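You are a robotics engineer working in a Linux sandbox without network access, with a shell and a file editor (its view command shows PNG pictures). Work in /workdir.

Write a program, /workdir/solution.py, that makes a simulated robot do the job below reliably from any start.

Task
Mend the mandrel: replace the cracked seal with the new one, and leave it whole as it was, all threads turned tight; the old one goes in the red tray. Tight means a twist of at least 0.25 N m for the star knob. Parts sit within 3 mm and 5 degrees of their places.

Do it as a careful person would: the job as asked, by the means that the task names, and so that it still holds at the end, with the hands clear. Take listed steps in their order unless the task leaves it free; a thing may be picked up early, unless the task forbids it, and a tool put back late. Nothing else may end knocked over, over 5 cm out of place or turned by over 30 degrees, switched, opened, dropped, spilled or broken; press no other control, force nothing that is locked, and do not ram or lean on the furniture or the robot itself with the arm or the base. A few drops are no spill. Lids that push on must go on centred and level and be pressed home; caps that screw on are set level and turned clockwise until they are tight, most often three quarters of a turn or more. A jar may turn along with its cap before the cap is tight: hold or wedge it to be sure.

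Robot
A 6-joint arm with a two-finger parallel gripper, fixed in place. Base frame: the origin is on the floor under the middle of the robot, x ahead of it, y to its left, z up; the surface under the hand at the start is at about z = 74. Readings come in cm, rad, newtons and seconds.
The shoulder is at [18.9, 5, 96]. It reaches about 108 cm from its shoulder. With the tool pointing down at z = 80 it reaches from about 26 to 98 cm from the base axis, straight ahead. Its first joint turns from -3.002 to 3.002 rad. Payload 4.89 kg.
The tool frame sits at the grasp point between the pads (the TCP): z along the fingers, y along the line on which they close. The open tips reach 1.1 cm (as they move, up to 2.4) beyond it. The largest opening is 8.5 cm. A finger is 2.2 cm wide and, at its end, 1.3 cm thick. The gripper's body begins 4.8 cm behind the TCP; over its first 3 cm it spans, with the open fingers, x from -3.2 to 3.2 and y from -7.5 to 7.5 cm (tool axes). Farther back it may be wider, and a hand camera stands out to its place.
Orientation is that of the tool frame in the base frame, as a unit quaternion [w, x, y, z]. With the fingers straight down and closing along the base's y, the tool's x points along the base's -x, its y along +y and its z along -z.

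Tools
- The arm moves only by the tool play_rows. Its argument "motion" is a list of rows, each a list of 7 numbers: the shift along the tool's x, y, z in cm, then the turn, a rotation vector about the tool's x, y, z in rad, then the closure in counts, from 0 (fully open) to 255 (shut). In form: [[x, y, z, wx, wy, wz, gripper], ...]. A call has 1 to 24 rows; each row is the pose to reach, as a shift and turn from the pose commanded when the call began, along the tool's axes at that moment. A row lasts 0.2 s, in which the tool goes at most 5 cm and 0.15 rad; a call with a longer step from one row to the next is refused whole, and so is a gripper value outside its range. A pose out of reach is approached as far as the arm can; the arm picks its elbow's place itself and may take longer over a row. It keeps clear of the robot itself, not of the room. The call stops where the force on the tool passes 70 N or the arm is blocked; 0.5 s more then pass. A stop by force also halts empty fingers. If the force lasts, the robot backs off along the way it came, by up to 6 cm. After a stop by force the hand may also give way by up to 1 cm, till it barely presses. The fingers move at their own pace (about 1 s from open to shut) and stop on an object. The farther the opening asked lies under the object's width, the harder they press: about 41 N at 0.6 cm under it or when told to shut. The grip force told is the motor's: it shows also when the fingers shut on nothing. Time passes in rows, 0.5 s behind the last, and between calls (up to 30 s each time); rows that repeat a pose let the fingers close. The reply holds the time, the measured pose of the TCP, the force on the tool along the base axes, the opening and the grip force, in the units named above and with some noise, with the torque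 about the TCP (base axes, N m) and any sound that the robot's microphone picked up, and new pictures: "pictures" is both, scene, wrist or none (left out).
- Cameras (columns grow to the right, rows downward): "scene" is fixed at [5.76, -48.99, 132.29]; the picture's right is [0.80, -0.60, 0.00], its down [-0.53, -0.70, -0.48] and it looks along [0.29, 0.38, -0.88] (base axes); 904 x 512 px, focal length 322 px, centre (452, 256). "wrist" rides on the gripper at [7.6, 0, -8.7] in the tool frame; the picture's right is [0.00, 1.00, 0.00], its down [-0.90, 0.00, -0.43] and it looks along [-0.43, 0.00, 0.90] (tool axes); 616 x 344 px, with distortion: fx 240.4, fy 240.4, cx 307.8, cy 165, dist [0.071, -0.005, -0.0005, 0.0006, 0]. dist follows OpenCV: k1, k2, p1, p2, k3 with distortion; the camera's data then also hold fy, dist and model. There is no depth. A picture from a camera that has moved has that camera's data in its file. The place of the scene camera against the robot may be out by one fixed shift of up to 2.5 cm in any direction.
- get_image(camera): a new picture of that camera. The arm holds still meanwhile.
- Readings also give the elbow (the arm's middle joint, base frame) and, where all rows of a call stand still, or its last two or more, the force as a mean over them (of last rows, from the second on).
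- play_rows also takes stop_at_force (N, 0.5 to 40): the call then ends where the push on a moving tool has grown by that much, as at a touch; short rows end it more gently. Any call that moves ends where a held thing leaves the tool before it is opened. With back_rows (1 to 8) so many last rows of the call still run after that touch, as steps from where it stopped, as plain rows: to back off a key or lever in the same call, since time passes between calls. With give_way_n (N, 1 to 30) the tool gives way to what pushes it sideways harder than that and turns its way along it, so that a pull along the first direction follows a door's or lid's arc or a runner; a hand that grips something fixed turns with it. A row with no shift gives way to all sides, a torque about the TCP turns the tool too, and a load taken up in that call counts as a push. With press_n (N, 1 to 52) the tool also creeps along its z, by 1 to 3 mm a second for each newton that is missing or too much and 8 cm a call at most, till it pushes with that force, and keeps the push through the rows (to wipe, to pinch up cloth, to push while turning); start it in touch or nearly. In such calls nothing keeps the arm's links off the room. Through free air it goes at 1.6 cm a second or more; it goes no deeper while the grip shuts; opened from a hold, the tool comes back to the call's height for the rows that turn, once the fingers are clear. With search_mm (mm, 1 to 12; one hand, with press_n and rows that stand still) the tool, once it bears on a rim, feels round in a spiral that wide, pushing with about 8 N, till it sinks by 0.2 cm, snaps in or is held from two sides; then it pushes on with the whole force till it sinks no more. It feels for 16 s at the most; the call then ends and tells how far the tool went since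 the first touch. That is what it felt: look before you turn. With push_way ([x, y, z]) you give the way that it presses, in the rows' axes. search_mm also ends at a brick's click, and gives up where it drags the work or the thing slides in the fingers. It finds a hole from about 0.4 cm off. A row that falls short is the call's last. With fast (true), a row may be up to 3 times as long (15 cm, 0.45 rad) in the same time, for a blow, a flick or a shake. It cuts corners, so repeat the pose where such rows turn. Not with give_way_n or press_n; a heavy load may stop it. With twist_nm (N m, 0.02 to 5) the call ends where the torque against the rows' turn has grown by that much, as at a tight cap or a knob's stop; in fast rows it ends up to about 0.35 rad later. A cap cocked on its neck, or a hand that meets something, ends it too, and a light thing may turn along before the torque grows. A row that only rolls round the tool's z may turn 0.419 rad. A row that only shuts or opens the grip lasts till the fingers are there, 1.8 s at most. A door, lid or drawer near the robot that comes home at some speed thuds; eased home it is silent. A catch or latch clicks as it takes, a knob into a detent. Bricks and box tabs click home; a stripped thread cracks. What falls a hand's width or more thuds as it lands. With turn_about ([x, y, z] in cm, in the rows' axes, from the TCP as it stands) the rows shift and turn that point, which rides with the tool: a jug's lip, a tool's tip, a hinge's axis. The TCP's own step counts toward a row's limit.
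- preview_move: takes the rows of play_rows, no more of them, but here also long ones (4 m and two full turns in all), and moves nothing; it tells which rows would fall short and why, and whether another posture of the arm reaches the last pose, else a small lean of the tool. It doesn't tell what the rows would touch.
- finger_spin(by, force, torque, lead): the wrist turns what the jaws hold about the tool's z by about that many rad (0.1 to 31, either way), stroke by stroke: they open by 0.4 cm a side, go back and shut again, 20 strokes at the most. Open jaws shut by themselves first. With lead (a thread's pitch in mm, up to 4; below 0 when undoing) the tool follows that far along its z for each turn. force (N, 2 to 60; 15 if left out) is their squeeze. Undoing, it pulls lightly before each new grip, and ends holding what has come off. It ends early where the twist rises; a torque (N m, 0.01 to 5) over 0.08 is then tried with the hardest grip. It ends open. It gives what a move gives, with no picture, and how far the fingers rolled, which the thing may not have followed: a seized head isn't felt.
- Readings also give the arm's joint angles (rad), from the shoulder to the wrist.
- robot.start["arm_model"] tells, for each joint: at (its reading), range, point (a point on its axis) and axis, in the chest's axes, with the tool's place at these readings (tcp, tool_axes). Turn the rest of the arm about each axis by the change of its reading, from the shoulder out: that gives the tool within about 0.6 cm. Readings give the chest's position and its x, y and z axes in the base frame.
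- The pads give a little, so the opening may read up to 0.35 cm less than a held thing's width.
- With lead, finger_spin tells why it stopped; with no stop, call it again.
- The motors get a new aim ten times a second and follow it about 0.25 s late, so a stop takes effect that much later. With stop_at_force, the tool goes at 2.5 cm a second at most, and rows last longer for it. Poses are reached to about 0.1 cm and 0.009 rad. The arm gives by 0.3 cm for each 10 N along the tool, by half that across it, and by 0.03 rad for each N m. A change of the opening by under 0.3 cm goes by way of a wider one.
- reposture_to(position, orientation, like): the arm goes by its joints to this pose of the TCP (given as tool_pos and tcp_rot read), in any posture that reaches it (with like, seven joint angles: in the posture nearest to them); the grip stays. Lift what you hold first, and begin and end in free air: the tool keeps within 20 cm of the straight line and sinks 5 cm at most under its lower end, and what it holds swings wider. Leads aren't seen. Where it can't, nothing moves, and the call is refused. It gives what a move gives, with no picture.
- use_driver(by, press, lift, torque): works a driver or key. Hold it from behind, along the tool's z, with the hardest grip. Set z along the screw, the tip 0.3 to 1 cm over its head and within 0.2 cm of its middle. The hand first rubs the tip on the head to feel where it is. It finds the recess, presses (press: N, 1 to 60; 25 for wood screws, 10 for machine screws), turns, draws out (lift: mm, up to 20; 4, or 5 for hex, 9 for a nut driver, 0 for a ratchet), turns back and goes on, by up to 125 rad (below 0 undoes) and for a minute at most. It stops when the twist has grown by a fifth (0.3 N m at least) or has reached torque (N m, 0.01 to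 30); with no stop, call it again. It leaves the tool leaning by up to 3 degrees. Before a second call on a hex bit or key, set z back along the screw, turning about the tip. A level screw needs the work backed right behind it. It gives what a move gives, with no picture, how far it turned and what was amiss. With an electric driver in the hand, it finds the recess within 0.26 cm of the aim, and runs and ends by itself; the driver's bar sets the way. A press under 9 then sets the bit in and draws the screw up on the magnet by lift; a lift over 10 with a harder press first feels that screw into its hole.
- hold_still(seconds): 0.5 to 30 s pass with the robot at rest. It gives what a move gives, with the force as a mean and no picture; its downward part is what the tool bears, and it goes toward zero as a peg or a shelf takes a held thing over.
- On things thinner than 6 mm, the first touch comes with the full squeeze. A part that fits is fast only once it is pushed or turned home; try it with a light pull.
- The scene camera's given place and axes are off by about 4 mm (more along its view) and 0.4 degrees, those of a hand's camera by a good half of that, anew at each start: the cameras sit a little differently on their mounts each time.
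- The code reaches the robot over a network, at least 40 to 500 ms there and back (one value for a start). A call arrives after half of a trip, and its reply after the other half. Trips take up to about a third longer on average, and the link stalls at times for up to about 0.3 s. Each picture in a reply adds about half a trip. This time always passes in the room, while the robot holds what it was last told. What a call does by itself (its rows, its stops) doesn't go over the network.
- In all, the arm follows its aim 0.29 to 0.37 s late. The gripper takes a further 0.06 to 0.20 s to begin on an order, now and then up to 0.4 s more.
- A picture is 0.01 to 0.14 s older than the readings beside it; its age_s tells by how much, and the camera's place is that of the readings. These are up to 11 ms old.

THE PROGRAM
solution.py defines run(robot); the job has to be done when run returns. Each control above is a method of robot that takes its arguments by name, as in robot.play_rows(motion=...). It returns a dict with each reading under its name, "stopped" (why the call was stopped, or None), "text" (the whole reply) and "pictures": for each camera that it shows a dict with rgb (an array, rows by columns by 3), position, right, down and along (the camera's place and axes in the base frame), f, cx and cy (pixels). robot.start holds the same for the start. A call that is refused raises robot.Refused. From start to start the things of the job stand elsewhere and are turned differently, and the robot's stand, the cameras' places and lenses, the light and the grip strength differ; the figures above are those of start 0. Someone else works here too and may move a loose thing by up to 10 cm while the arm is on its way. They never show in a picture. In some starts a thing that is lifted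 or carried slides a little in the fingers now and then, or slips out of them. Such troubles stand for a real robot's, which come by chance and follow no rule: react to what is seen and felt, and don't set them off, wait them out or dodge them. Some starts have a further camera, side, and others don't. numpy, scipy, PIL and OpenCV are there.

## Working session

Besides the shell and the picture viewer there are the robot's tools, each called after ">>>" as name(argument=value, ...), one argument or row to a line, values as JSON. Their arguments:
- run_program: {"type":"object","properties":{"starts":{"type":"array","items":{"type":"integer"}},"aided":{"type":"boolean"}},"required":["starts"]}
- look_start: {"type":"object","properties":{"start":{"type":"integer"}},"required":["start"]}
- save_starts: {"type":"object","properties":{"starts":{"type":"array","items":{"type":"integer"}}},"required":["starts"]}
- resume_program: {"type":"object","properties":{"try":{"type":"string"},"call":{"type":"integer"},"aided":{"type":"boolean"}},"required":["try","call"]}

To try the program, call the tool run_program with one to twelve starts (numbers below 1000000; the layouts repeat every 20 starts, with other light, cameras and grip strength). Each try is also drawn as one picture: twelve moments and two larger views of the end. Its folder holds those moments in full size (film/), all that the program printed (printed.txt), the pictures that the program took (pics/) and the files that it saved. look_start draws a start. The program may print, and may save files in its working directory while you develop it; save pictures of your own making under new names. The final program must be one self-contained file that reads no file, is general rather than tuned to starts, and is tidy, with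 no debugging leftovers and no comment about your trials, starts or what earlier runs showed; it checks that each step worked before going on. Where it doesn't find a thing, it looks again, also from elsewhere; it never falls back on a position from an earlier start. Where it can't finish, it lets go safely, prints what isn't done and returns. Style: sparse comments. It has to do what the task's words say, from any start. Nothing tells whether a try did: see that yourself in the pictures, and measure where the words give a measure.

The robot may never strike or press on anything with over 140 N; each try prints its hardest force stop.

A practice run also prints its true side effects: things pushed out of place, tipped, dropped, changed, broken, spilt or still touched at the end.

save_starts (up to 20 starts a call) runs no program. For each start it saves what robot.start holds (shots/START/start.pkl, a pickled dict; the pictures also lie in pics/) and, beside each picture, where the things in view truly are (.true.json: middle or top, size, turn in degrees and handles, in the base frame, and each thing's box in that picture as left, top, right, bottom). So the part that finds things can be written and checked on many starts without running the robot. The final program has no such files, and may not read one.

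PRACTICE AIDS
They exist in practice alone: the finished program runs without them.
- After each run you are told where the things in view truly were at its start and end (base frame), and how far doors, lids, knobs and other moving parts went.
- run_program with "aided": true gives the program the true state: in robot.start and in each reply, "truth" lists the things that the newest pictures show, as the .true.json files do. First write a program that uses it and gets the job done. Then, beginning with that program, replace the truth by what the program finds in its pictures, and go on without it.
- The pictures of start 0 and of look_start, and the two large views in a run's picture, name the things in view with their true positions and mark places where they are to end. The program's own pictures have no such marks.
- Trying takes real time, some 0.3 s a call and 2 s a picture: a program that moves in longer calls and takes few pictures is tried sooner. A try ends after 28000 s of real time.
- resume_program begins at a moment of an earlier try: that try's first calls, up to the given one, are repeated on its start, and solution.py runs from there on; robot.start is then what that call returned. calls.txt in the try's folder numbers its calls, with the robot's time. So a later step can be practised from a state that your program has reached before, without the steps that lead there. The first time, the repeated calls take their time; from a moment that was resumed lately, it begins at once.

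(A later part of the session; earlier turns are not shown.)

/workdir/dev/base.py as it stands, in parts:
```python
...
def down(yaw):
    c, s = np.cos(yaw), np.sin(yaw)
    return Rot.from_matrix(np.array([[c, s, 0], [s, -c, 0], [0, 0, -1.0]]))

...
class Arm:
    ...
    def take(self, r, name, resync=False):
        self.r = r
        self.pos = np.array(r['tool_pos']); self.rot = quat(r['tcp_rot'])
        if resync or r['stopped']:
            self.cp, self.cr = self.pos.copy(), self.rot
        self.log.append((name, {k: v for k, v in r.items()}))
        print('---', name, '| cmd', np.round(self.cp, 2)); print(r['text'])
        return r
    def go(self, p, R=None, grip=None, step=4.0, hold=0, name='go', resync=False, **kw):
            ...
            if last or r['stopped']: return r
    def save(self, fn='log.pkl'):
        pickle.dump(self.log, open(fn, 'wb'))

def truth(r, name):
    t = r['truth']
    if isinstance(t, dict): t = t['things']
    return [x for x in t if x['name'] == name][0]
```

```bash
cd /workdir; ls runs/003_start0 runs/003_start0/*/; head -c 7000 runs/003_start0/printed.txt; cat runs/003_start0/calls.txt
```

```text
runs/003_start0:
calls.txt
film
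film.png
log.pkl
pics
printed.txt
solution.py

runs/003_start0/film/:
00_0s.png
01_3s.png
02_3s.png
03_9s.png
04_9s.png
05_17s.png
06_17s.png
07_23s.png
08_23s.png
09_25s.png
10_25s.png
11_27s.png

runs/003_start0/pics/:
000_scene.json
000_scene.png
000_wrist.json
000_wrist.png
001_scene.json
001_scene.png
001_wrist.json
001_wrist.png
006_wrist.json
006_wrist.png
008_wrist.json
008_wrist.png
009_wrist.json
009_wrist.png
010_wrist.json
010_wrist.png
011_wrist.json
011_wrist.png
013_wrist.json
013_wrist.png
014_wrist.json
014_wrist.png
016_scene.json
016_scene.png
016_wrist.json
016_wrist.png
017_wrist.json
017_wrist.png
--- start | cmd [ 34.94 -37.25 106.01]
time_s: 0.0
tool_pos: [34.94, -37.25, 106.01]
tcp_rot: [0.0, 0.0, 1.0, 0.0]
wrist_force: [0.2, 0.0, -0.3]
ft_torque: [0.03, -0.01, 0.0]
grip_width: 8.53
grip_force: 0.1
joint angles: [-1.199, -0.075, 0.0, 1.854, 1.778, 1.571, -1.199]
elbow: [5.35, 3.36, 138.26]
chest position: [-0.0, 0.02, 96.03]
chest axes: [[1.0, 0.0, 0.0], [0.0, 1.0, 0.0], [0.0, 0.0, 1.0]]
dict_keys(['stopped', 'text', 'time_s', 'tool_pos', 'tcp_rot', 'wrist_force', 'ft_torque', 'grip_width', 'grip_force', 'joint angles', 'elbow', 'chest position', 'chest axes', 'truth', 'pictures', 'arm_model'])
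{'at': [-1.19887, -0.0747, 0.0, 1.85354, 1.77901, 1.5708, -1.19869], 'range': [[-2.96706, 2.96706], [-1.65806, 1.95477], [0.0, 0.0], [0.03491, 2.86234], [-1.15192, 4.76475], [-2.96706, 2.96706], [-3.05433, 3.05433]], 'point': [[6.0, 0.0, 0.0], [18.86, 5.02, 0.0], [18.86, 5.02, 0.0], [5.5, 3.21, 42.38], [19.44, -32.52, 34.28], [31.27, -27.91, 34.28], [34.91, -37.22, 24.28]], 'axis': [[0.0, 0.0, 1.0], [0.9316, 0.3635, 0.0], [0.0, 0.0, 0.0], [0.9316, 0.3635, 0.0], [-0.9316, -0.3635, 0.0], [-0.3635, 0.9316, -0.0001], [0.0, -0.0001, -1.0]], 'slides': [False, False, False, False, False, False, False], 'tcp': [34.91, -37.22, 10.08], 'tool_axes': [[-1.0, 0.0, 0.0], [0.0, 1.0, -0.0001], [0.0, -0.0001, -1.0]]}
[{'name': 'new seal', 'centre': [53.7, -58.7, 74.9], 'size': [5.2, 5.2, 1.8], 'yaw': -89.0, 'tilt': 0, 'foot_top_z': [74.0, 75.8]}, {'name': 'star knob', 'centre': [35.0, -51.0, 80.9], 'size': [4.4, 4.5, 3.5], 'yaw': -180.0, 'tilt': 0, 'foot_top_z': [79.2, 82.7]}, {'name': 'cracked seal', 'centre': [35.0, -51.0, 78.3], 'size': [5.2, 5.2, 1.8], 'yaw': -180.0, 'tilt': 0, 'foot_top_z': [77.4, 79.2]}, {'name': 'red tray', 'top': [12.3, -51.7, 74.4], 'size': [14.4, 10.4], 'yaw': -151.0}, {'name': 'tray', 'centre': [12.3, -51.7, 75.7], 'size': [15.0, 11.0, 3.5], 'yaw': -151.0, 'tilt': 0, 'foot_top_z': [74.0, 77.5]}]
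['Refused', 'start']
--- go | cmd [ 35. -48. 104.]
time_s: 3.2
tool_pos: [34.98, -48.0, 104.08]
tcp_rot: [-0.003, 0.708, 0.706, 0.002]
wrist_force: [0.3, 0.0, -0.5]
ft_torque: [0.01, 0.02, 0.0]
grip_width: 8.53
grip_force: 0.1
joint angles: [-1.271, 0.157, 0.0, 1.663, 1.815, 1.569, 0.302]
elbow: [8.71, -5.83, 137.84]
joints allow a turn about the tool's z of: [2.618, -3.316]
chest position: [-0.0, 0.02, 96.03]
chest axes: [[1.0, 0.0, 0.0], [0.0, 1.0, 0.0], [0.0, 0.0, 1.0]]
--- still | cmd [ 35. -48. 104.]
time_s: 4.4
tool_pos: [34.98, -47.98, 104.1]
tcp_rot: [-0.002, 0.707, 0.707, 0.001]
wrist_force: [0.9, -0.3, -0.1]
mean force: [-0.31, -0.11, 0.01]
ft_torque: [-0.01, -0.02, 0.0]
grip_width: 8.53
grip_force: 0.1
joint angles: [-1.271, 0.155, 0.0, 1.665, 1.817, 1.569, 0.3]
elbow: [8.71, -5.83, 137.84]
chest position: [-0.0, 0.02, 96.03]
chest axes: [[1.0, 0.0, 0.0], [0.0, 1.0, 0.0], [0.0, 0.0, 1.0]]
--- still | cmd [ 35. -48. 104.]
time_s: 5.5
tool_pos: [34.98, -47.98, 104.09]
tcp_rot: [-0.002, 0.707, 0.707, 0.001]
wrist_force: [1.1, -0.7, -0.5]
mean force: [0.06, 0.29, 0.17]
ft_torque: [-0.04, 0.01, 0.0]
grip_width: 8.53
grip_force: 0.1
joint angles: [-1.271, 0.155, 0.0, 1.665, 1.817, 1.569, 0.3]
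elbow: [8.71, -5.83, 137.84]
chest position: [-0.0, 0.02, 96.03]
chest axes: [[1.0, 0.0, 0.0], [0.0, 1.0, 0.0], [0.0, 0.0, 1.0]]
--- still | cmd [ 35. -48. 104.]
time_s: 6.6
tool_pos: [34.98, -47.98, 104.09]
tcp_rot: [-0.002, 0.707, 0.707, 0.001]
wrist_force: [0.1, 0.0, -0.4]
mean force: [0.19, 0.41, 0.16]
ft_torque: [-0.02, -0.01, 0.01]
grip_width: 8.53
grip_force: 0.1
joint angles: [-1.271, 0.155, 0.0, 1.665, 1.817, 1.569, 0.3]
elbow: [8.71, -5.83, 137.84]
chest position: [-0.0, 0.02, 96.03]
chest axes: [[1.0, 0.0, 0.0], [0.0, 1.0, 0.0], [0.0, 0.0, 1.0]]
--- still | cmd [ 35. -48. 104.]
time_s: 7.7
tool_pos: [34.98, -47.98, 104.09]
tcp_rot: [-0.002, 0.707, 0.707, 0.001]
wrist_force: [-0.4, -1.0, 0.5]
mean force: [-0.14, -0.12, 0.3]
ft_torque: [-0.03, -0.02, 0.03]
grip_width: 8.53
grip_force: 0.0
joint angles: [-1.271, 0.155, 0.0, 1.665, 1.817, 1.569, 0.3]
elbow: [8.71, -5.83, 137.84]
chest position: [-0.0, 0.02, 96.03]
chest axes: [[1.0, 0.0, 0.0], [0.0, 1.0, 0.0], [0.0, 0.0, 1.0]]
--- go | cmd [ 35. -51.  95.]
time_s: 9.1
tool_pos: [34.9, -51.05, 94.97]
tcp_rot: [-0.002, 0.707, 0.707, 0.001]
wrist_force: [0.2, -0.6, 0.7]
ft_torque: [0.01, -0.03, 0.02]
grip_width: 8.53
grip_force: 0.0
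joint angles: [-1.286, 0.284, 0.0, 1.747, 2.03, 1.571, 0.284]
elbow: [10.0, -11.24, 136.96]
joints allow a turn about the tool's z of: [2.618, -3.316]
chest position: [-0.0, 0.02, 96.03]
chest axes: [[1.0, 0.0, 0.0], [0.0, 1.0, 0.0001], [0.0, -0.0001, 1.0]]
--- go | cmd [ 35. -51.  87.]
time_s: 10.2
tool_pos: [34.82, -50.97, 87.04]
tcp_rot: [0.0, 0.707, 0.707, 0.0]
wrist_force: [0.7, -1.1, -0.3]
ft_torque: [-0.01, -0.02, 0.0]
grip_width: 8.53
grip_force: 0.1
joint angles: [-1.286, 0.389, 0.0, 1.843, 2.232, 1.571, 0.284]
elbow: [11.29, -15.39, 135.46]
joints allow a turn about the tool's z of: [2.618, -3.316]
chest position: [-0.0, 0.01, 96.03]
chest axes: [[1.0, 0.0, 0.0], [0.0, 1.0, 0.0001], [0.0, -0.0001, 1.0]]
dict_keys(['stopped', 'text', 'taken', 'truth', 'pictures'])
--- go | cmd [ 35. -51.  87.]
time_s: 13.6
tool_pos: [34.99, -50.99, 87.08]
tcp_rot: [0.001, 0.001, 1.0, 0.001]
wrist_force: [0.2, 0.6, -0.9]
ft_torque: [-0.02, 0.0, 0.03]
grip_width: 8.53
grip_force: 0.0
joint angles: [-1.286, 0.389, 0.0, 1.84, 2.229, 1.567, -1.286]
elbow: [11.29, -15.39, 135.46]
joints allow a turn about the tool's z of: [4.189, -1.745]
chest position: [-0.0, 0.02, 96.03]
chest axes: [[1.0, 0.0, 0.0], [0.0, 1.0, 0.0], [0.0, 0.0, 1.0]]
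--- go | cmd [ 35. -51.  87.]
time_s: 16.8
tool_pos: [34.94, -50.94, 87.06]
tcp_rot: [0.001, 0.708, 0.706, 0.0]
wrist_force: [0.5, -0.6, 0.2]
ft_torque: [-0.04, -0.01, -0.02]
grip_width: 8.53
grip_force: 0.1
joint angles: [-1.286, 0.387, 0.0, 1.845, 2.234, 1.571, 0.288]
elbow: [11.49, -15.28, 135.24]
joints allow a turn about the tool's z of: [2.618, -3.316]
chest position: [-0.0, 0.02, 96.03]
chest axes: [[1.0, 0.0, 0.0], [0.0, 1.0, 0.0], [0.0, 0.0, 1.0]]
--- go | cmd [ 35. -51.  87.]
time_s: 20.0
tool_pos: [34.99, -50.97, 87.03]
tcp_rot: [-0.001, 1.0, -0.001, -0.001]
wrist_force: [-0.5, 0.3, 0.6]
ft_torque: [-0.04, 0.02, 0.01]
grip_width: 8.53
grip_force: 0.1
joint angles: [-1.285, 0.389, 0.0, 1.84, 2.229, 1.573, 1.859]
elbow: [11.04, -15.17, 134.96]
joints allow a turn about the tool's z of: [1.047, -4.887]
chest position: [-0.0, 0.02, 96.03]
chest axes: [[1.0, 0.0, 0.0], [0.0, 1.0, 0.0], [0.0, 0.0, 1.0]]
--- go | cmd [ 35. -51.  87.]
time_s: 23.2
tool_pos: [34.98, -50.97, 87.04]
tcp_rot: [0.001, 0.706, 0.708, -0.001]
wrist_force: [-0.1, 0.6, 0.0]
ft_torque: [0.02, 0.0, 0.0]
grip_width: 8.53
grip_force: 0.1
joint angles: [-1.285, 0.387, 0.0, 1.845, 2.236, 1.571, 0.284]
elbow: [11.34, -15.17, 135.19]
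joints allow a turn about the tool's z of: [2.618, -3.316]
chest position: [-0.0, 0.02, 96.03]
chest axes: [[1.0, 0.0, 0.0], [0.0, 1.0, 0.0], [0.0, 0.0, 1.0]]
--- go | cmd [1 3.2 s play_rows
2 4.4 s hold_still
3 5.5 s hold_still
4 6.6 s hold_still
5 7.7 s hold_still
6 9.1 s play_rows
7 10.2 s play_rows
8 10.4 s get_image
9 13.6 s play_rows
10 16.8 s play_rows
11 20.0 s play_rows
12 23.2 s play_rows
13 25.0 s play_rows
14 26.9 s play_rows
```

View /workdir/runs/003_start0/film.png

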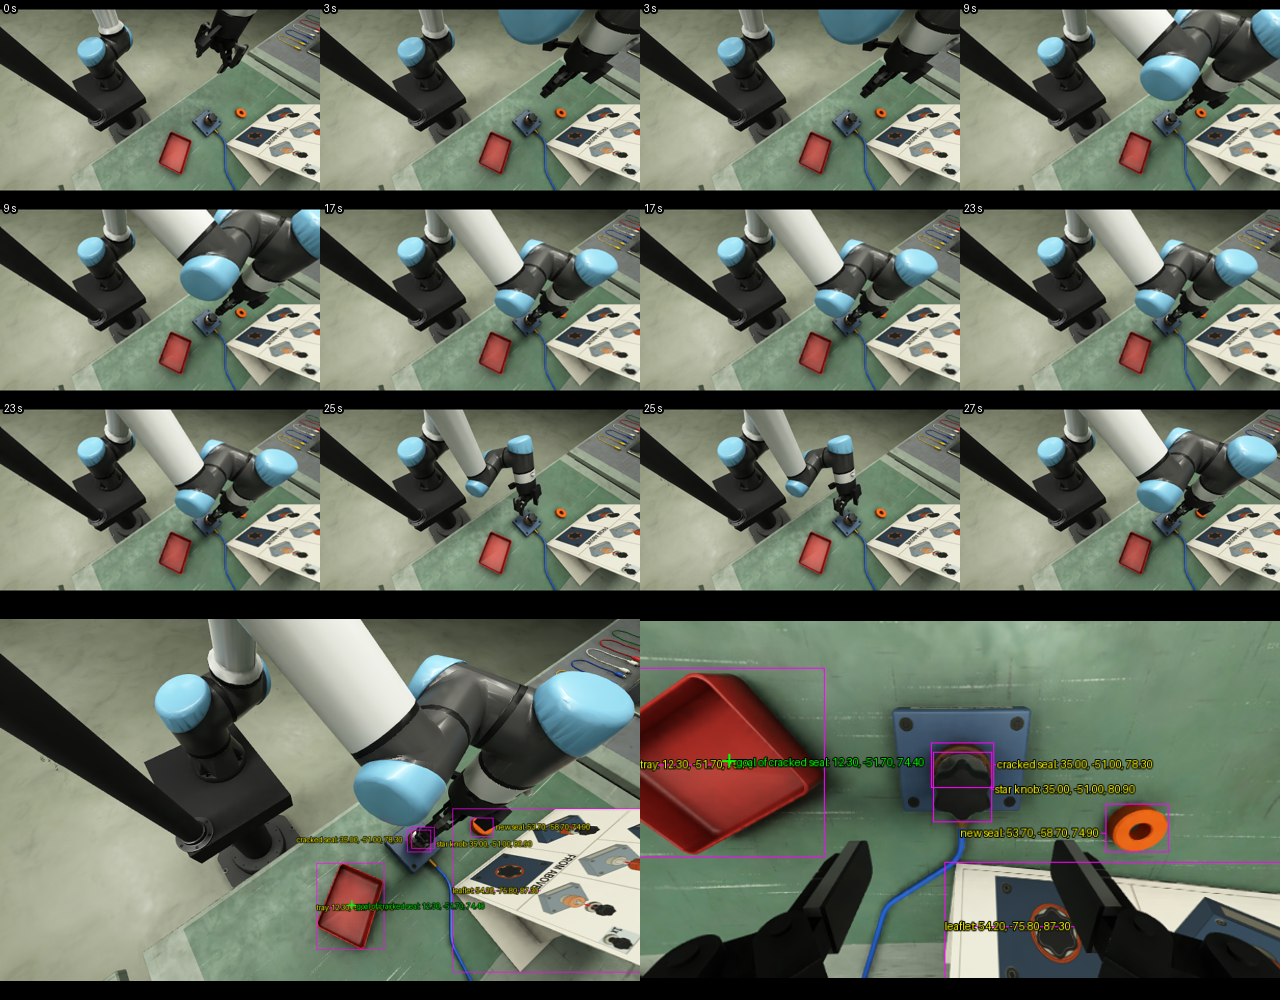

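```bash
cd /workdir; cat > dev/mont.py <<'E'
import sys, cv2, numpy as np, os
# usage: mont.py out cols scale files...
out, cols, sc = sys.argv[1], int(sys.argv[2]), float(sys.argv[3])
ims=[]
for f in sys.argv[4:]:
    im=cv2.imread(f)
    if ims: im=cv2.resize(im,ims[0].shape[1::-1],interpolation=cv2.INTER_CUBIC)
    else: im=cv2.resize(im,None,fx=sc,fy=sc,interpolation=cv2.INTER_CUBIC)
    cv2.putText(im,f.replace('runs/','').replace('pics/','')[-28:],(4,14),0,0.45,(0,255,255),1)
    ims.append(im)
while len(ims)%cols: ims.append(np.zeros_like(ims[0]))
cv2.imwrite(out,np.vstack([np.hstack(ims[i:i+cols]) for i in range(0,len(ims),cols)]))
E
python3 dev/mont.py dev/m.png 3 1 runs/003_start0/pics/0{01,06,08,09,10,11,13,16,17}_wrist.png
```

```text
(no output)
```

View /workdir/dev/m.png

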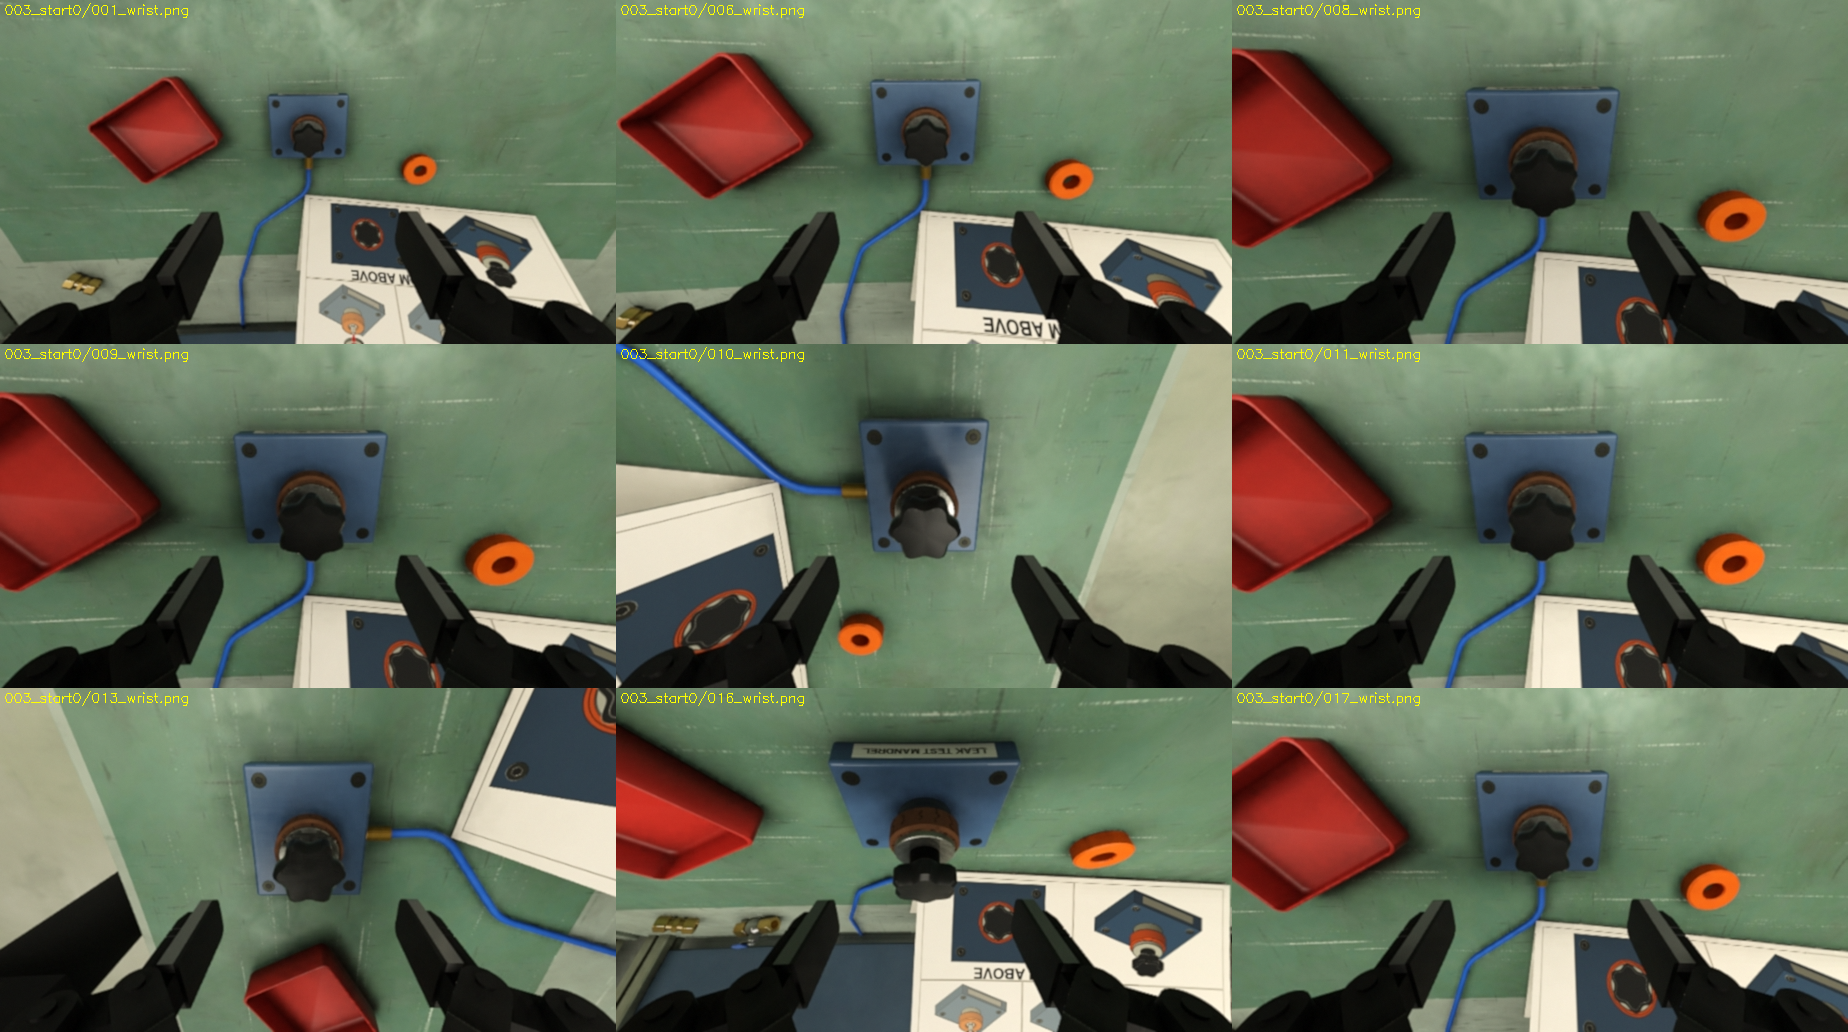

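```bash
cd /workdir; python3 - <<'E'
s=open('dev/base.py').read()
s=s.replace("print('---', name, '| cmd', np.round(self.cp, 2)); print(r['text'])",
"""print('---', len(self.log) - 1, name, '| cmd', np.round(self.cp, 2), '|', ' ; '.join(l for l in r['text'].split('\\n') if not l.startswith(('chest', 'elbow', 'joint'))))
        for x in r.get('truth', []):
            if x['name'] in ('star knob', 'new seal', 'cracked seal') and r.get('pictures'): print('      T', x['name'], x['centre'], x['yaw'], x['tilt'])""")
s=s.replace("    def save(","""    def pic(self, cam='wrist'):
        r = self.robot.get_image(camera=cam)
        self.log.append(('pic', dict(r)))
        for x in r.get('truth', []):
            if x['name'] in ('star knob', 'new seal', 'cracked seal'): print('      T', x['name'], x['centre'], x['yaw'], x['tilt'])
        return r
    def save(""")
open('dev/base.py','w').write(s)
E
cat > dev/e2.py <<'E'
def run(robot):
    a = Arm(robot)
    k = np.array(truth(robot.start, 'star knob')['centre'])
    a.go([k[0], k[1], 95], down(np.pi / 2))
    a.go([k[0], k[1], 87], grip=70)
    a.go([k[0], k[1], 82.9], step=1, hold=2, pictures='wrist')
    a.go([k[0], k[1], 82.9], grip=255, hold=2, pictures='wrist')
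    for i in range(8):
        r = a.take(robot.finger_spin(by=-6.283, force=40, lead=-1.25, torque=1.5), 'spin', True)
        print({k: v for k, v in r.items() if k not in ('text', 'truth')})
        a.pic()
        if r['grip_force'] > 5: break
    a.grip = 255
    a.save()
E
cat dev/base.py dev/e2.py > solution.py
```

```text
(no output)
```

>>> run_program(
  starts=[0],
  aided=true,
)

```text
start 0: the program ran to its end; ended at 348 s after 20 calls; force stops 0; side effects: none; picture: runs/004_start0/film.png
truly, at the start (base frame, cm): new seal middle [53.7, -58.7, 74.9], turned -89.0 degrees; star knob middle [35.0, -51.0, 80.9], turned -180.0 degrees; cracked seal middle [35.0, -51.0, 78.3], turned -180.0 degrees; red tray top [12.3, -51.7, 74.4], turned -151.0 degrees; tray middle [12.3, -51.7, 75.7], turned -151.0 degrees
truly, at the end (base frame, cm): new seal middle [53.7, -58.7, 74.9], turned -89.0 degrees; star knob middle [35.0, -51.0, 81.8], turned 169.0 degrees; cracked seal middle [35.0, -51.0, 78.3], turned 180.0 degrees; red tray top [12.3, -51.7, 74.4], turned -151.0 degrees; tray middle [12.3, -51.7, 75.7], turned -151.0 degrees; leaflet middle [54.2, -75.8, 87.3], turned 174.0 degrees
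rque': [-0.04, 0.02, -0.01], 'grip_width': 6.16, 'grip_force': 0.0, 'joint angles': [-1.288, 0.436, 0.0, 1.861, 2.286, 1.562, 0.3], 'elbow': [11.8, -17.12, 134.27], 'chest position': [-0.0, 0.02, 96.03], 'chest axes': [[1.0, 0.0, 0.0], [0.0, 1.0, 0.0], [0.0, 0.0, 1.0]], 'fingers rolled': -6.283, 'strokes': 4, 'pictures': {}}
      T new seal [53.7, -58.7, 74.9] -89.0 0
      T star knob [35.0, -51.0, 81.8] 179.0 0
      T cracked seal [35.0, -51.0, 78.3] 180.0 0
--- 17 spin | cmd [ 34.93 -51.08  84.49] | time_s: 299.0 ; tool_pos: [34.93, -51.08, 84.49] ; tcp_rot: [-0.002, 0.715, 0.699, 0.007] ; wrist_force: [0.1, 0.6, 0.2] ; mean force: [-0.12, 0.01, -0.38] ; ft_torque: [0.01, -0.02, -0.03] ; grip_width: 6.16 ; grip_force: 0.1 ; fingers rolled: -6.283 ; strokes: 4
{'stopped': None, 'time_s': 299.0, 'tool_pos': [34.93, -51.08, 84.49], 'tcp_rot': [-0.002, 0.715, 0.699, 0.007], 'wrist_force': [0.1, 0.6, 0.2], 'mean force': [-0.12, 0.01, -0.38], 'ft_torque': [0.01, -0.02, -0.03], 'grip_width': 6.16, 'grip_force': 0.1, 'joint angles': [-1.29, 0.433, 0.0, 1.855, 2.278, 1.557, 0.304], 'elbow': [11.55, -17.07, 134.72], 'chest position': [-0.0, 0.02, 96.03], 'chest axes': [[1.0, 0.0, 0.0], [0.0, 1.0, 0.0], [0.0, 0.0, 1.0]], 'fingers rolled': -6.283, 'strokes': 4, 'pictures': {}}
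      T new seal [53.7, -58.7, 74.9] -89.0 0
      T star knob [35.0, -51.0, 81.8] 179.0 0
      T cracked seal [35.0, -51.0, 78.3] 180.0 0
--- 19 spin | cmd [ 34.97 -51.01  84.8 ] | time_s: 347.6 ; tool_pos: [34.97, -51.01, 84.8] ; tcp_rot: [-0.002, 0.733, 0.68, 0.009] ; wrist_force: [-0.5, 0.1, 0.2] ; mean force: [0.05, 0.12, -0.27] ; ft_torque: [0.01, -0.02, 0.0] ; grip_width: 6.23 ; grip_force: 0.1 ; fingers rolled: -6.109 ; strokes: 5 ; stopped: the twist at the wrist rose to the torque asked for
{'stopped': 'the twist at the wrist rose to the torque asked for', 'time_s': 347.6, 'tool_pos': [34.97, -51.01, 84.8], 'tcp_rot': [-0.002, 0.733, 0.68, 0.009], 'wrist_force': [-0.5, 0.1, 0.2], 'mean force': [0.05, 0.12, -0.27], 'ft_torque': [0.01, -0.02, 0.0], 'grip_width': 6.23, 'grip_force': 0.1, 'joint angles': [-1.292, 0.428, 0.0, 1.854, 2.271, 1.557, 0.356], 'elbow': [11.57, -16.74, 134.62], 'chest position': [-0.0, 0.02, 96.03], 'chest axes': [[1.0, 0.0, 0.0], [0.0, 1.0, 0.0], [0.0, 0.0, 1.0]], 'fingers rolled': -6.109, 'strokes': 5, 'pictures': {}}
      T new seal [53.7, -58.7, 74.9] -89.0 0
      T star knob [35.0, -51.0, 81.8] 169.0 0
      T cracked seal [35.0, -51.0, 78.3] 180.0 0
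```

```bash
cd /workdir; grep -E '^---|T star' runs/004_start0/printed.txt; python3 dev/mont.py dev/m.png 3 1 $(ls runs/004_start0/pics/*_wrist.png | tail -n +2 | head -9)
```

```text
--- 0 start | cmd [ 34.94 -37.25 106.01] | time_s: 0.0 ; tool_pos: [34.94, -37.25, 106.01] ; tcp_rot: [0.0, 0.0, 1.0, 0.0] ; wrist_force: [0.2, 0.0, -0.3] ; ft_torque: [0.03, -0.01, 0.0] ; grip_width: 8.53 ; grip_force: 0.1
      T star knob [35.0, -51.0, 80.9] -180.0 0
--- 1 go | cmd [ 35. -51.  95.] | time_s: 3.2 ; tool_pos: [34.99, -51.02, 95.1] ; tcp_rot: [-0.001, 0.708, 0.706, 0.002] ; wrist_force: [0.3, -0.1, -0.6] ; ft_torque: [0.02, 0.02, 0.0] ; grip_width: 8.53 ; grip_force: 0.1
--- 2 go | cmd [ 35. -51.  87.] | time_s: 4.3 ; tool_pos: [34.82, -51.05, 87.07] ; tcp_rot: [-0.002, 0.707, 0.707, 0.002] ; wrist_force: [-0.4, -0.8, 0.3] ; ft_torque: [0.04, -0.01, -0.01] ; grip_width: 6.21 ; grip_force: 0.1
--- 3 go | cmd [ 35.  -51.   82.9] | time_s: 6.5 ; tool_pos: [34.9, -51.0, 83.21] ; tcp_rot: [-0.001, 0.707, 0.707, 0.002] ; wrist_force: [-0.7, -0.5, 0.2] ; mean force: [0.34, 0.12, -0.49] ; ft_torque: [0.01, 0.0, -0.02] ; grip_width: 6.21 ; grip_force: 0.0
      T star knob [35.0, -51.0, 80.9] -180.0 0
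--- 4 go | cmd [ 35.  -51.   82.9] | time_s: 8.5 ; tool_pos: [34.95, -51.08, 83.18] ; tcp_rot: [0.001, 0.707, 0.708, 0.0] ; wrist_force: [1.7, -2.6, 2.8] ; mean force: [2.05, -0.73, 1.18] ; ft_torque: [-0.12, 0.26, -0.09] ; grip_width: 4.18 ; grip_force: 39.7
      T star knob [35.0, -51.0, 80.9] -180.0 0
--- 5 spin | cmd [ 34.99 -51.09  83.27] | time_s: 48.2 ; tool_pos: [34.99, -51.09, 83.27] ; tcp_rot: [0.0, 0.707, 0.707, 0.009] ; wrist_force: [-0.1, 0.3, 0.3] ; mean force: [0.05, 0.06, -0.08] ; ft_torque: [0.03, -0.04, -0.01] ; grip_width: 6.11 ; grip_force: 0.1 ; fingers rolled: -6.283 ; strokes: 4
      T star knob [35.0, -51.0, 81.1] 180.0 0
--- 7 spin | cmd [ 34.99 -51.02  83.54] | time_s: 89.9 ; tool_pos: [34.99, -51.02, 83.54] ; tcp_rot: [0.001, 0.71, 0.705, 0.007] ; wrist_force: [0.0, -0.7, 0.2] ; mean force: [0.2, -0.22, -0.21] ; ft_torque: [0.0, 0.03, 0.0] ; grip_width: 6.16 ; grip_force: 0.0 ; fingers rolled: -6.283 ; strokes: 4
      T star knob [35.0, -51.0, 81.2] 180.0 0
--- 9 spin | cmd [ 35.   -51.14  83.66] | time_s: 131.8 ; tool_pos: [35.0, -51.14, 83.66] ; tcp_rot: [0.0, 0.711, 0.703, 0.006] ; wrist_force: [-0.3, -0.5, -0.7] ; mean force: [-0.01, 0.19, -0.04] ; ft_torque: [0.01, -0.01, 0.01] ; grip_width: 6.16 ; grip_force: 0.1 ; fingers rolled: -6.283 ; strokes: 4
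      T star knob [35.0, -51.0, 81.4] 179.0 0
--- 11 spin | cmd [ 35.09 -51.06  83.78] | time_s: 173.3 ; tool_pos: [35.09, -51.06, 83.78] ; tcp_rot: [0.001, 0.713, 0.701, 0.007] ; wrist_force: [0.2, 0.5, -0.4] ; mean force: [-0.02, -0.04, -0.03] ; ft_torque: [0.02, 0.0, 0.02] ; grip_width: 6.16 ; grip_force: 0.0 ; fingers rolled: -6.283 ; strokes: 4
      T star knob [35.0, -51.0, 81.5] 179.0 0
--- 13 spin | cmd [ 34.94 -51.02  83.87] | time_s: 214.6 ; tool_pos: [34.94, -51.02, 83.87] ; tcp_rot: [0.0, 0.714, 0.7, 0.007] ; wrist_force: [-0.4, -0.4, 0.5] ; mean force: [0.01, -0.13, -0.2] ; ft_torque: [-0.03, -0.02, 0.0] ; grip_width: 6.16 ; grip_force: 0.0 ; fingers rolled: -6.283 ; strokes: 4
      T star knob [35.0, -51.0, 81.7] 179.0 0
--- 15 spin | cmd [ 35.01 -50.97  84.25] | time_s: 256.3 ; tool_pos: [35.01, -50.97, 84.25] ; tcp_rot: [-0.001, 0.713, 0.701, 0.007] ; wrist_force: [0.4, 0.2, 0.1] ; mean force: [-0.07, 0.22, -0.14] ; ft_torque: [-0.04, 0.02, -0.01] ; grip_width: 6.16 ; grip_force: 0.0 ; fingers rolled: -6.283 ; strokes: 4
      T star knob [35.0, -51.0, 81.8] 179.0 0
--- 17 spin | cmd [ 34.93 -51.08  84.49] | time_s: 299.0 ; tool_pos: [34.93, -51.08, 84.49] ; tcp_rot: [-0.002, 0.715, 0.699, 0.007] ; wrist_force: [0.1, 0.6, 0.2] ; mean force: [-0.12, 0.01, -0.38] ; ft_torque: [0.01, -0.02, -0.03] ; grip_width: 6.16 ; grip_force: 0.1 ; fingers rolled: -6.283 ; strokes: 4
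      T star knob [35.0, -51.0, 81.8] 179.0 0
--- 19 spin | cmd [ 34.97 -51.01  84.8 ] | time_s: 347.6 ; tool_pos: [34.97, -51.01, 84.8] ; tcp_rot: [-0.002, 0.733, 0.68, 0.009] ; wrist_force: [-0.5, 0.1, 0.2] ; mean force: [0.05, 0.12, -0.27] ; ft_torque: [0.01, -0.02, 0.0] ; grip_width: 6.23 ; grip_force: 0.1 ; fingers rolled: -6.109 ; strokes: 5 ; stopped: the twist at the wrist rose to the torque asked for
      T star knob [35.0, -51.0, 81.8] 169.0 0
```

View /workdir/dev/m.png

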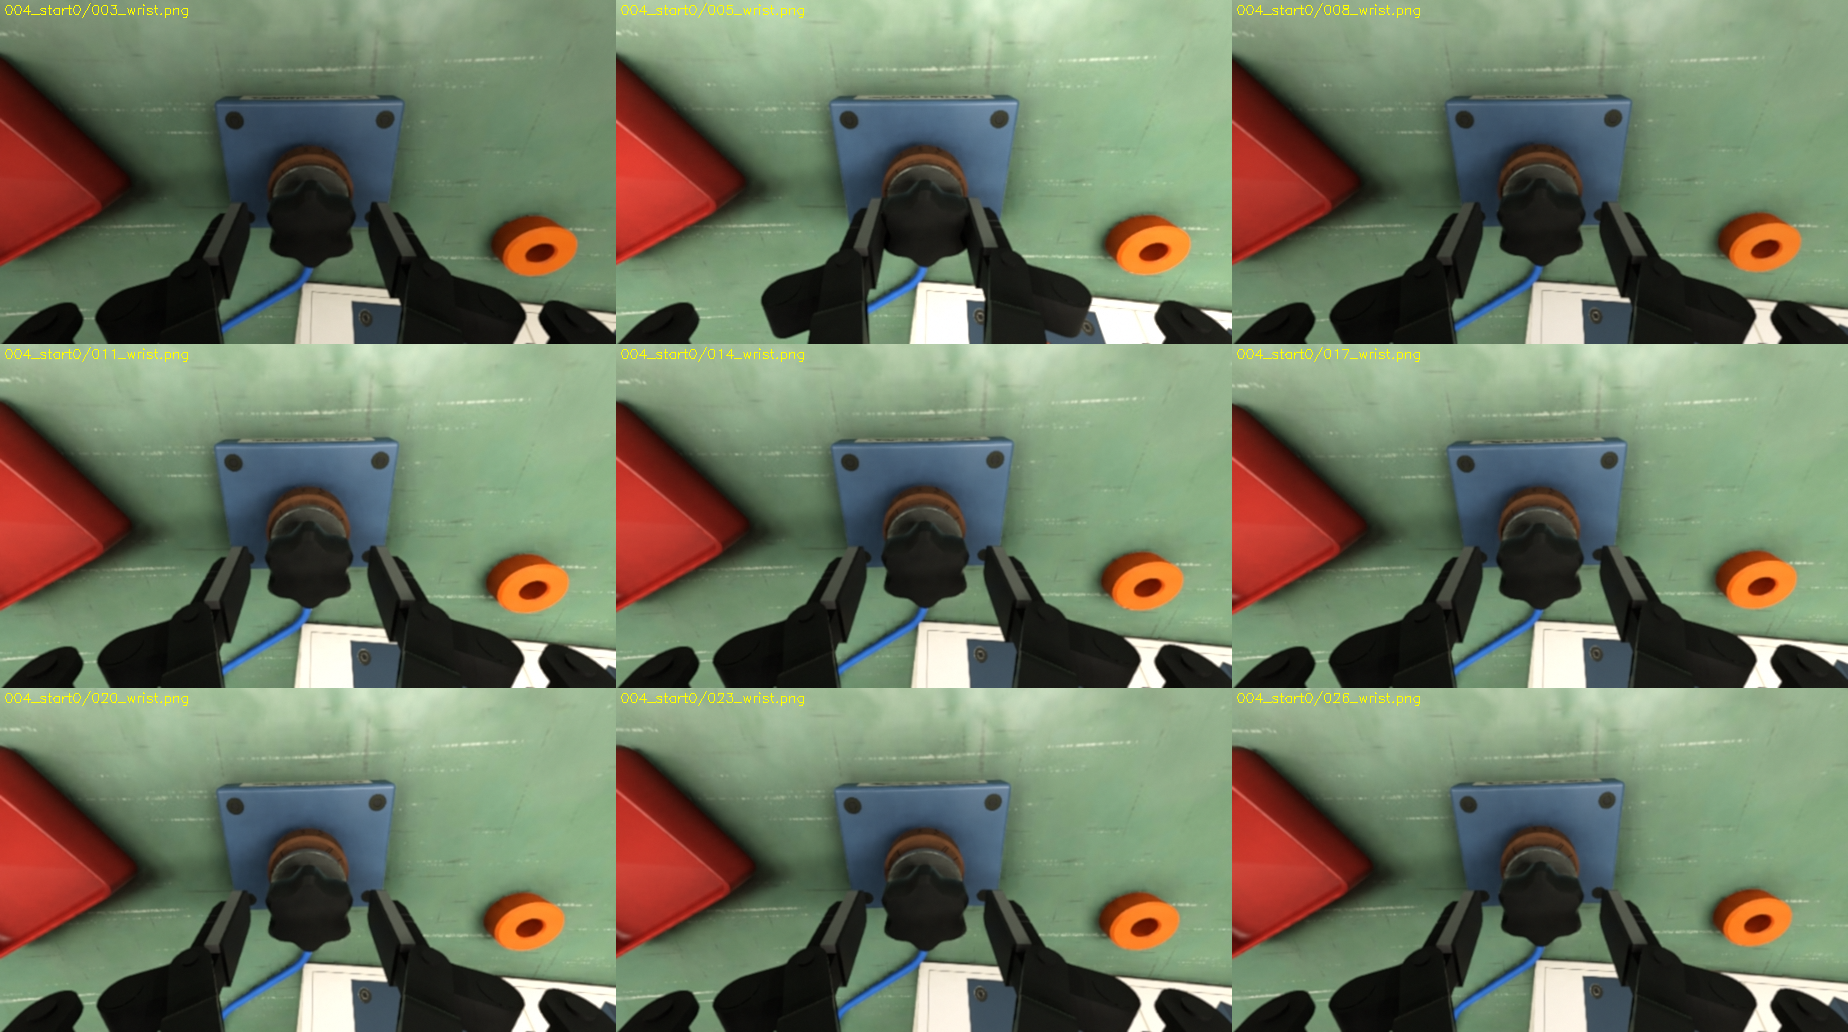

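```bash
cd /workdir; cat > dev/e3.py <<'E'
def run(robot):
    a = Arm(robot)
    a.grip = 70
    k = np.array([35, -51, 0])
    a.go([35, -51, 83.8], down(np.pi / 2), hold=2)
    a.go([35, -51, 83.8], grip=255, hold=2)
    for z in (84.0, 84.2, 84.5, 85, 86, 88):
        r = a.go([35, -51, z], step=0.2, hold=3, stop_at_force=15, pictures='wrist')
        if r['stopped']: break
    else:
        a.go([35, -51, 92], pictures='both')
        a.go([48, -40, 84], pictures='wrist')
        a.go([48, -40, 76], step=0.3, stop_at_force=5, pictures='wrist')
        a.go(a.cp, grip=60, hold=3, pictures='wrist')
        a.go([48, -40, 88], pictures='wrist')
        a.go([35, -51, 88], grip=0, hold=2, pictures='wrist')
        a.go([35, -51, 84], hold=2, pictures='wrist')
        R = down(np.pi / 2) * Rot.from_rotvec([0, -0.7, 0])
        a.go(np.array([k[0], k[1], 80]) - R.apply([0, 0, 4]), R, pictures='both')
        a.go([35, -51, 84], down(np.pi / 2), hold=2)
        a.go([35, -51, 80], hold=2, grip=40, pictures='wrist')
        a.go([35, -51, 80], hold=2, grip=255, pictures='wrist')
        for z in (80.2, 80.5, 81, 82, 84, 88):
            r = a.go([35, -51, z], step=0.2, hold=3, stop_at_force=25, pictures='wrist')
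            if r['stopped']: break
    a.save()
E
cat dev/base.py dev/e3.py > solution.py
```

```text
(no output)
```

>>> resume_program(
  try="004_start0",
  call=18,
  aided=true,
)

```text
start 0: the program crashed; ended at 304 s after 0 calls; force stops 0; side effects: none; picture: runs/005_start0/film.png
truly, at the start (base frame, cm): new seal middle [53.7, -58.7, 74.9], turned -89.0 degrees; star knob middle [35.0, -51.0, 80.9], turned -180.0 degrees; cracked seal middle [35.0, -51.0, 78.3], turned -180.0 degrees; red tray top [12.3, -51.7, 74.4], turned -151.0 degrees; tray middle [12.3, -51.7, 75.7], turned -151.0 degrees
truly, at the end (base frame, cm): new seal middle [53.7, -58.7, 74.9], turned -89.0 degrees; star knob middle [35.0, -51.0, 81.8], turned -11.0 degrees; cracked seal middle [35.0, -51.0, 78.3], turned 180.0 degrees; red tray top [12.3, -51.7, 74.4], turned -151.0 degrees; tray middle [12.3, -51.7, 75.7], turned -151.0 degrees; leaflet middle [54.2, -75.8, 87.3], turned 174.0 degrees
Traceback (most recent call last):
  File "solution.py", line 58, in run
    a = Arm(robot)
  File "solution.py", line 18, in __init__
    self.take(robot.start, 'start', True)
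    ~~~~~~~~~^^^^^^^^^^^^^^^^^^^^^^^^^^^^
  File "solution.py", line 21, in take
    self.pos = np.array(r['tool_pos']); self.rot = quat(r['tcp_rot'])
                        ~^^^^^^^^^^^^
KeyError: 'tool_pos'
```

```bash
cd /workdir; sed -i "s/self.take(robot.start, 'start', True)/self.take(robot.start if 'tool_pos' in robot.start else robot.hold_still(seconds=0.5), 'start', True)/" dev/base.py; cat dev/base.py dev/e3.py > solution.py; cat runs/005_start0/calls.txt | tail -8;  cat runs/004_start0/calls.txt | tail -8
```

```text
11 170.5 s finger_spin
12 170.6 s get_image
13 212.2 s finger_spin
14 212.2 s get_image
15 253.9 s finger_spin
16 254.0 s get_image
17 303.5 s finger_spin
18 303.5 s get_image
13 214.6 s finger_spin
14 214.7 s get_image
15 256.3 s finger_spin
16 256.4 s get_image
17 299.0 s finger_spin
18 299.1 s get_image
19 347.6 s finger_spin
20 347.7 s get_image
```

>>> resume_program(
  try="004_start0",
  call=18,
  aided=true,
)

```text
start 0: the program ran to its end; ended at 361 s after 26 calls; force stops 0; side effects: sc worn is still touched; picture: runs/006_start0/film.png
truly, at the start (base frame, cm): new seal middle [53.7, -58.7, 74.9], turned -89.0 degrees; star knob middle [35.0, -51.0, 80.9], turned -180.0 degrees; cracked seal middle [35.0, -51.0, 78.3], turned -180.0 degrees; red tray top [12.3, -51.7, 74.4], turned -151.0 degrees; tray middle [12.3, -51.7, 75.7], turned -151.0 degrees
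truly, at the end (base frame, cm): new seal middle [53.7, -58.7, 74.9], turned -89.0 degrees; star knob middle [47.9, -39.9, 75.7], turned -11.0 degrees; cracked seal middle [34.9, -51.0, 86.2], turned 180.0 degrees; red tray top [12.3, -51.7, 74.4], turned -151.0 degrees; tray middle [12.3, -51.7, 75.7], turned -151.0 degrees; leaflet middle [54.2, -75.8, 87.3], turned 174.0 degrees
 [47.9, -39.9, 75.7] -11.0 0
      T cracked seal [34.9, -51.0, 78.3] 180.0 0
--- 20 go | cmd [ 35.  -51.   80.2] | time_s: 345.8 ; tool_pos: [34.94, -51.08, 80.2] ; tcp_rot: [-0.001, 0.705, 0.709, 0.003] ; wrist_force: [2.4, 1.4, -1.6] ; mean force: [1.83, 1.53, -1.36] ; ft_torque: [0.03, 0.0, -0.02] ; grip_width: 5.18 ; grip_force: 39.6
      T new seal [53.7, -58.7, 74.9] -89.0 0
      T star knob [47.9, -39.9, 75.7] -11.0 0
      T cracked seal [34.9, -51.0, 78.3] 180.0 0
--- 21 go | cmd [ 35.  -51.   80.5] | time_s: 347.6 ; tool_pos: [34.88, -51.12, 80.44] ; tcp_rot: [-0.001, 0.705, 0.709, 0.002] ; wrist_force: [-0.1, -1.4, -0.5] ; mean force: [0.48, 0.32, -0.52] ; ft_torque: [-0.02, 0.0, -0.01] ; grip_width: 5.18 ; grip_force: 39.4
      T new seal [53.7, -58.7, 74.9] -89.0 0
      T star knob [47.9, -39.9, 75.7] -11.0 0
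      T cracked seal [34.9, -51.0, 78.7] 180.0 0
--- 22 go | cmd [ 35. -51.  81.] | time_s: 349.6 ; tool_pos: [34.92, -51.21, 80.79] ; tcp_rot: [-0.001, 0.705, 0.709, 0.002] ; wrist_force: [0.2, -0.6, -0.4] ; mean force: [0.19, 0.08, -0.2] ; ft_torque: [0.0, 0.03, 0.03] ; grip_width: 5.18 ; grip_force: 39.4
      T new seal [53.7, -58.7, 74.9] -89.0 0
      T star knob [47.9, -39.9, 75.7] -11.0 0
      T cracked seal [34.9, -51.0, 79.1] 180.0 0
--- 23 go | cmd [ 35. -51.  82.] | time_s: 351.9 ; tool_pos: [34.97, -51.19, 81.98] ; tcp_rot: [-0.001, 0.705, 0.709, 0.003] ; wrist_force: [-0.3, 0.5, -0.8] ; mean force: [-0.04, 0.15, -0.64] ; ft_torque: [0.02, -0.02, -0.04] ; grip_width: 5.18 ; grip_force: 40.0
      T new seal [53.7, -58.7, 74.9] -89.0 0
      T star knob [47.9, -39.9, 75.7] -11.0 0
      T cracked seal [35.0, -51.1, 80.2] 180.0 0
--- 24 go | cmd [ 35. -51.  84.] | time_s: 355.3 ; tool_pos: [34.99, -51.12, 83.93] ; tcp_rot: [-0.001, 0.705, 0.709, 0.003] ; wrist_force: [0.6, -0.3, -1.1] ; mean force: [-0.15, 0.03, -0.73] ; ft_torque: [-0.01, -0.02, 0.0] ; grip_width: 5.18 ; grip_force: 39.8
      T new seal [53.7, -58.7, 74.9] -89.0 0
      T star knob [47.9, -39.9, 75.7] -11.0 0
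      T cracked seal [35.0, -51.0, 82.2] 180.0 0
--- 25 go | cmd [ 35. -51.  88.] | time_s: 360.7 ; tool_pos: [34.87, -51.18, 87.94] ; tcp_rot: [-0.001, 0.705, 0.709, 0.003] ; wrist_force: [0.3, -1.1, 0.1] ; mean force: [-0.1, -0.07, -0.45] ; ft_torque: [0.01, 0.04, -0.02] ; grip_width: 5.18 ; grip_force: 39.4
      T new seal [53.7, -58.7, 74.9] -89.0 0
      T star knob [47.9, -39.9, 75.7] -11.0 0
      T cracked seal [34.9, -51.0, 86.2] 180.0 0
```

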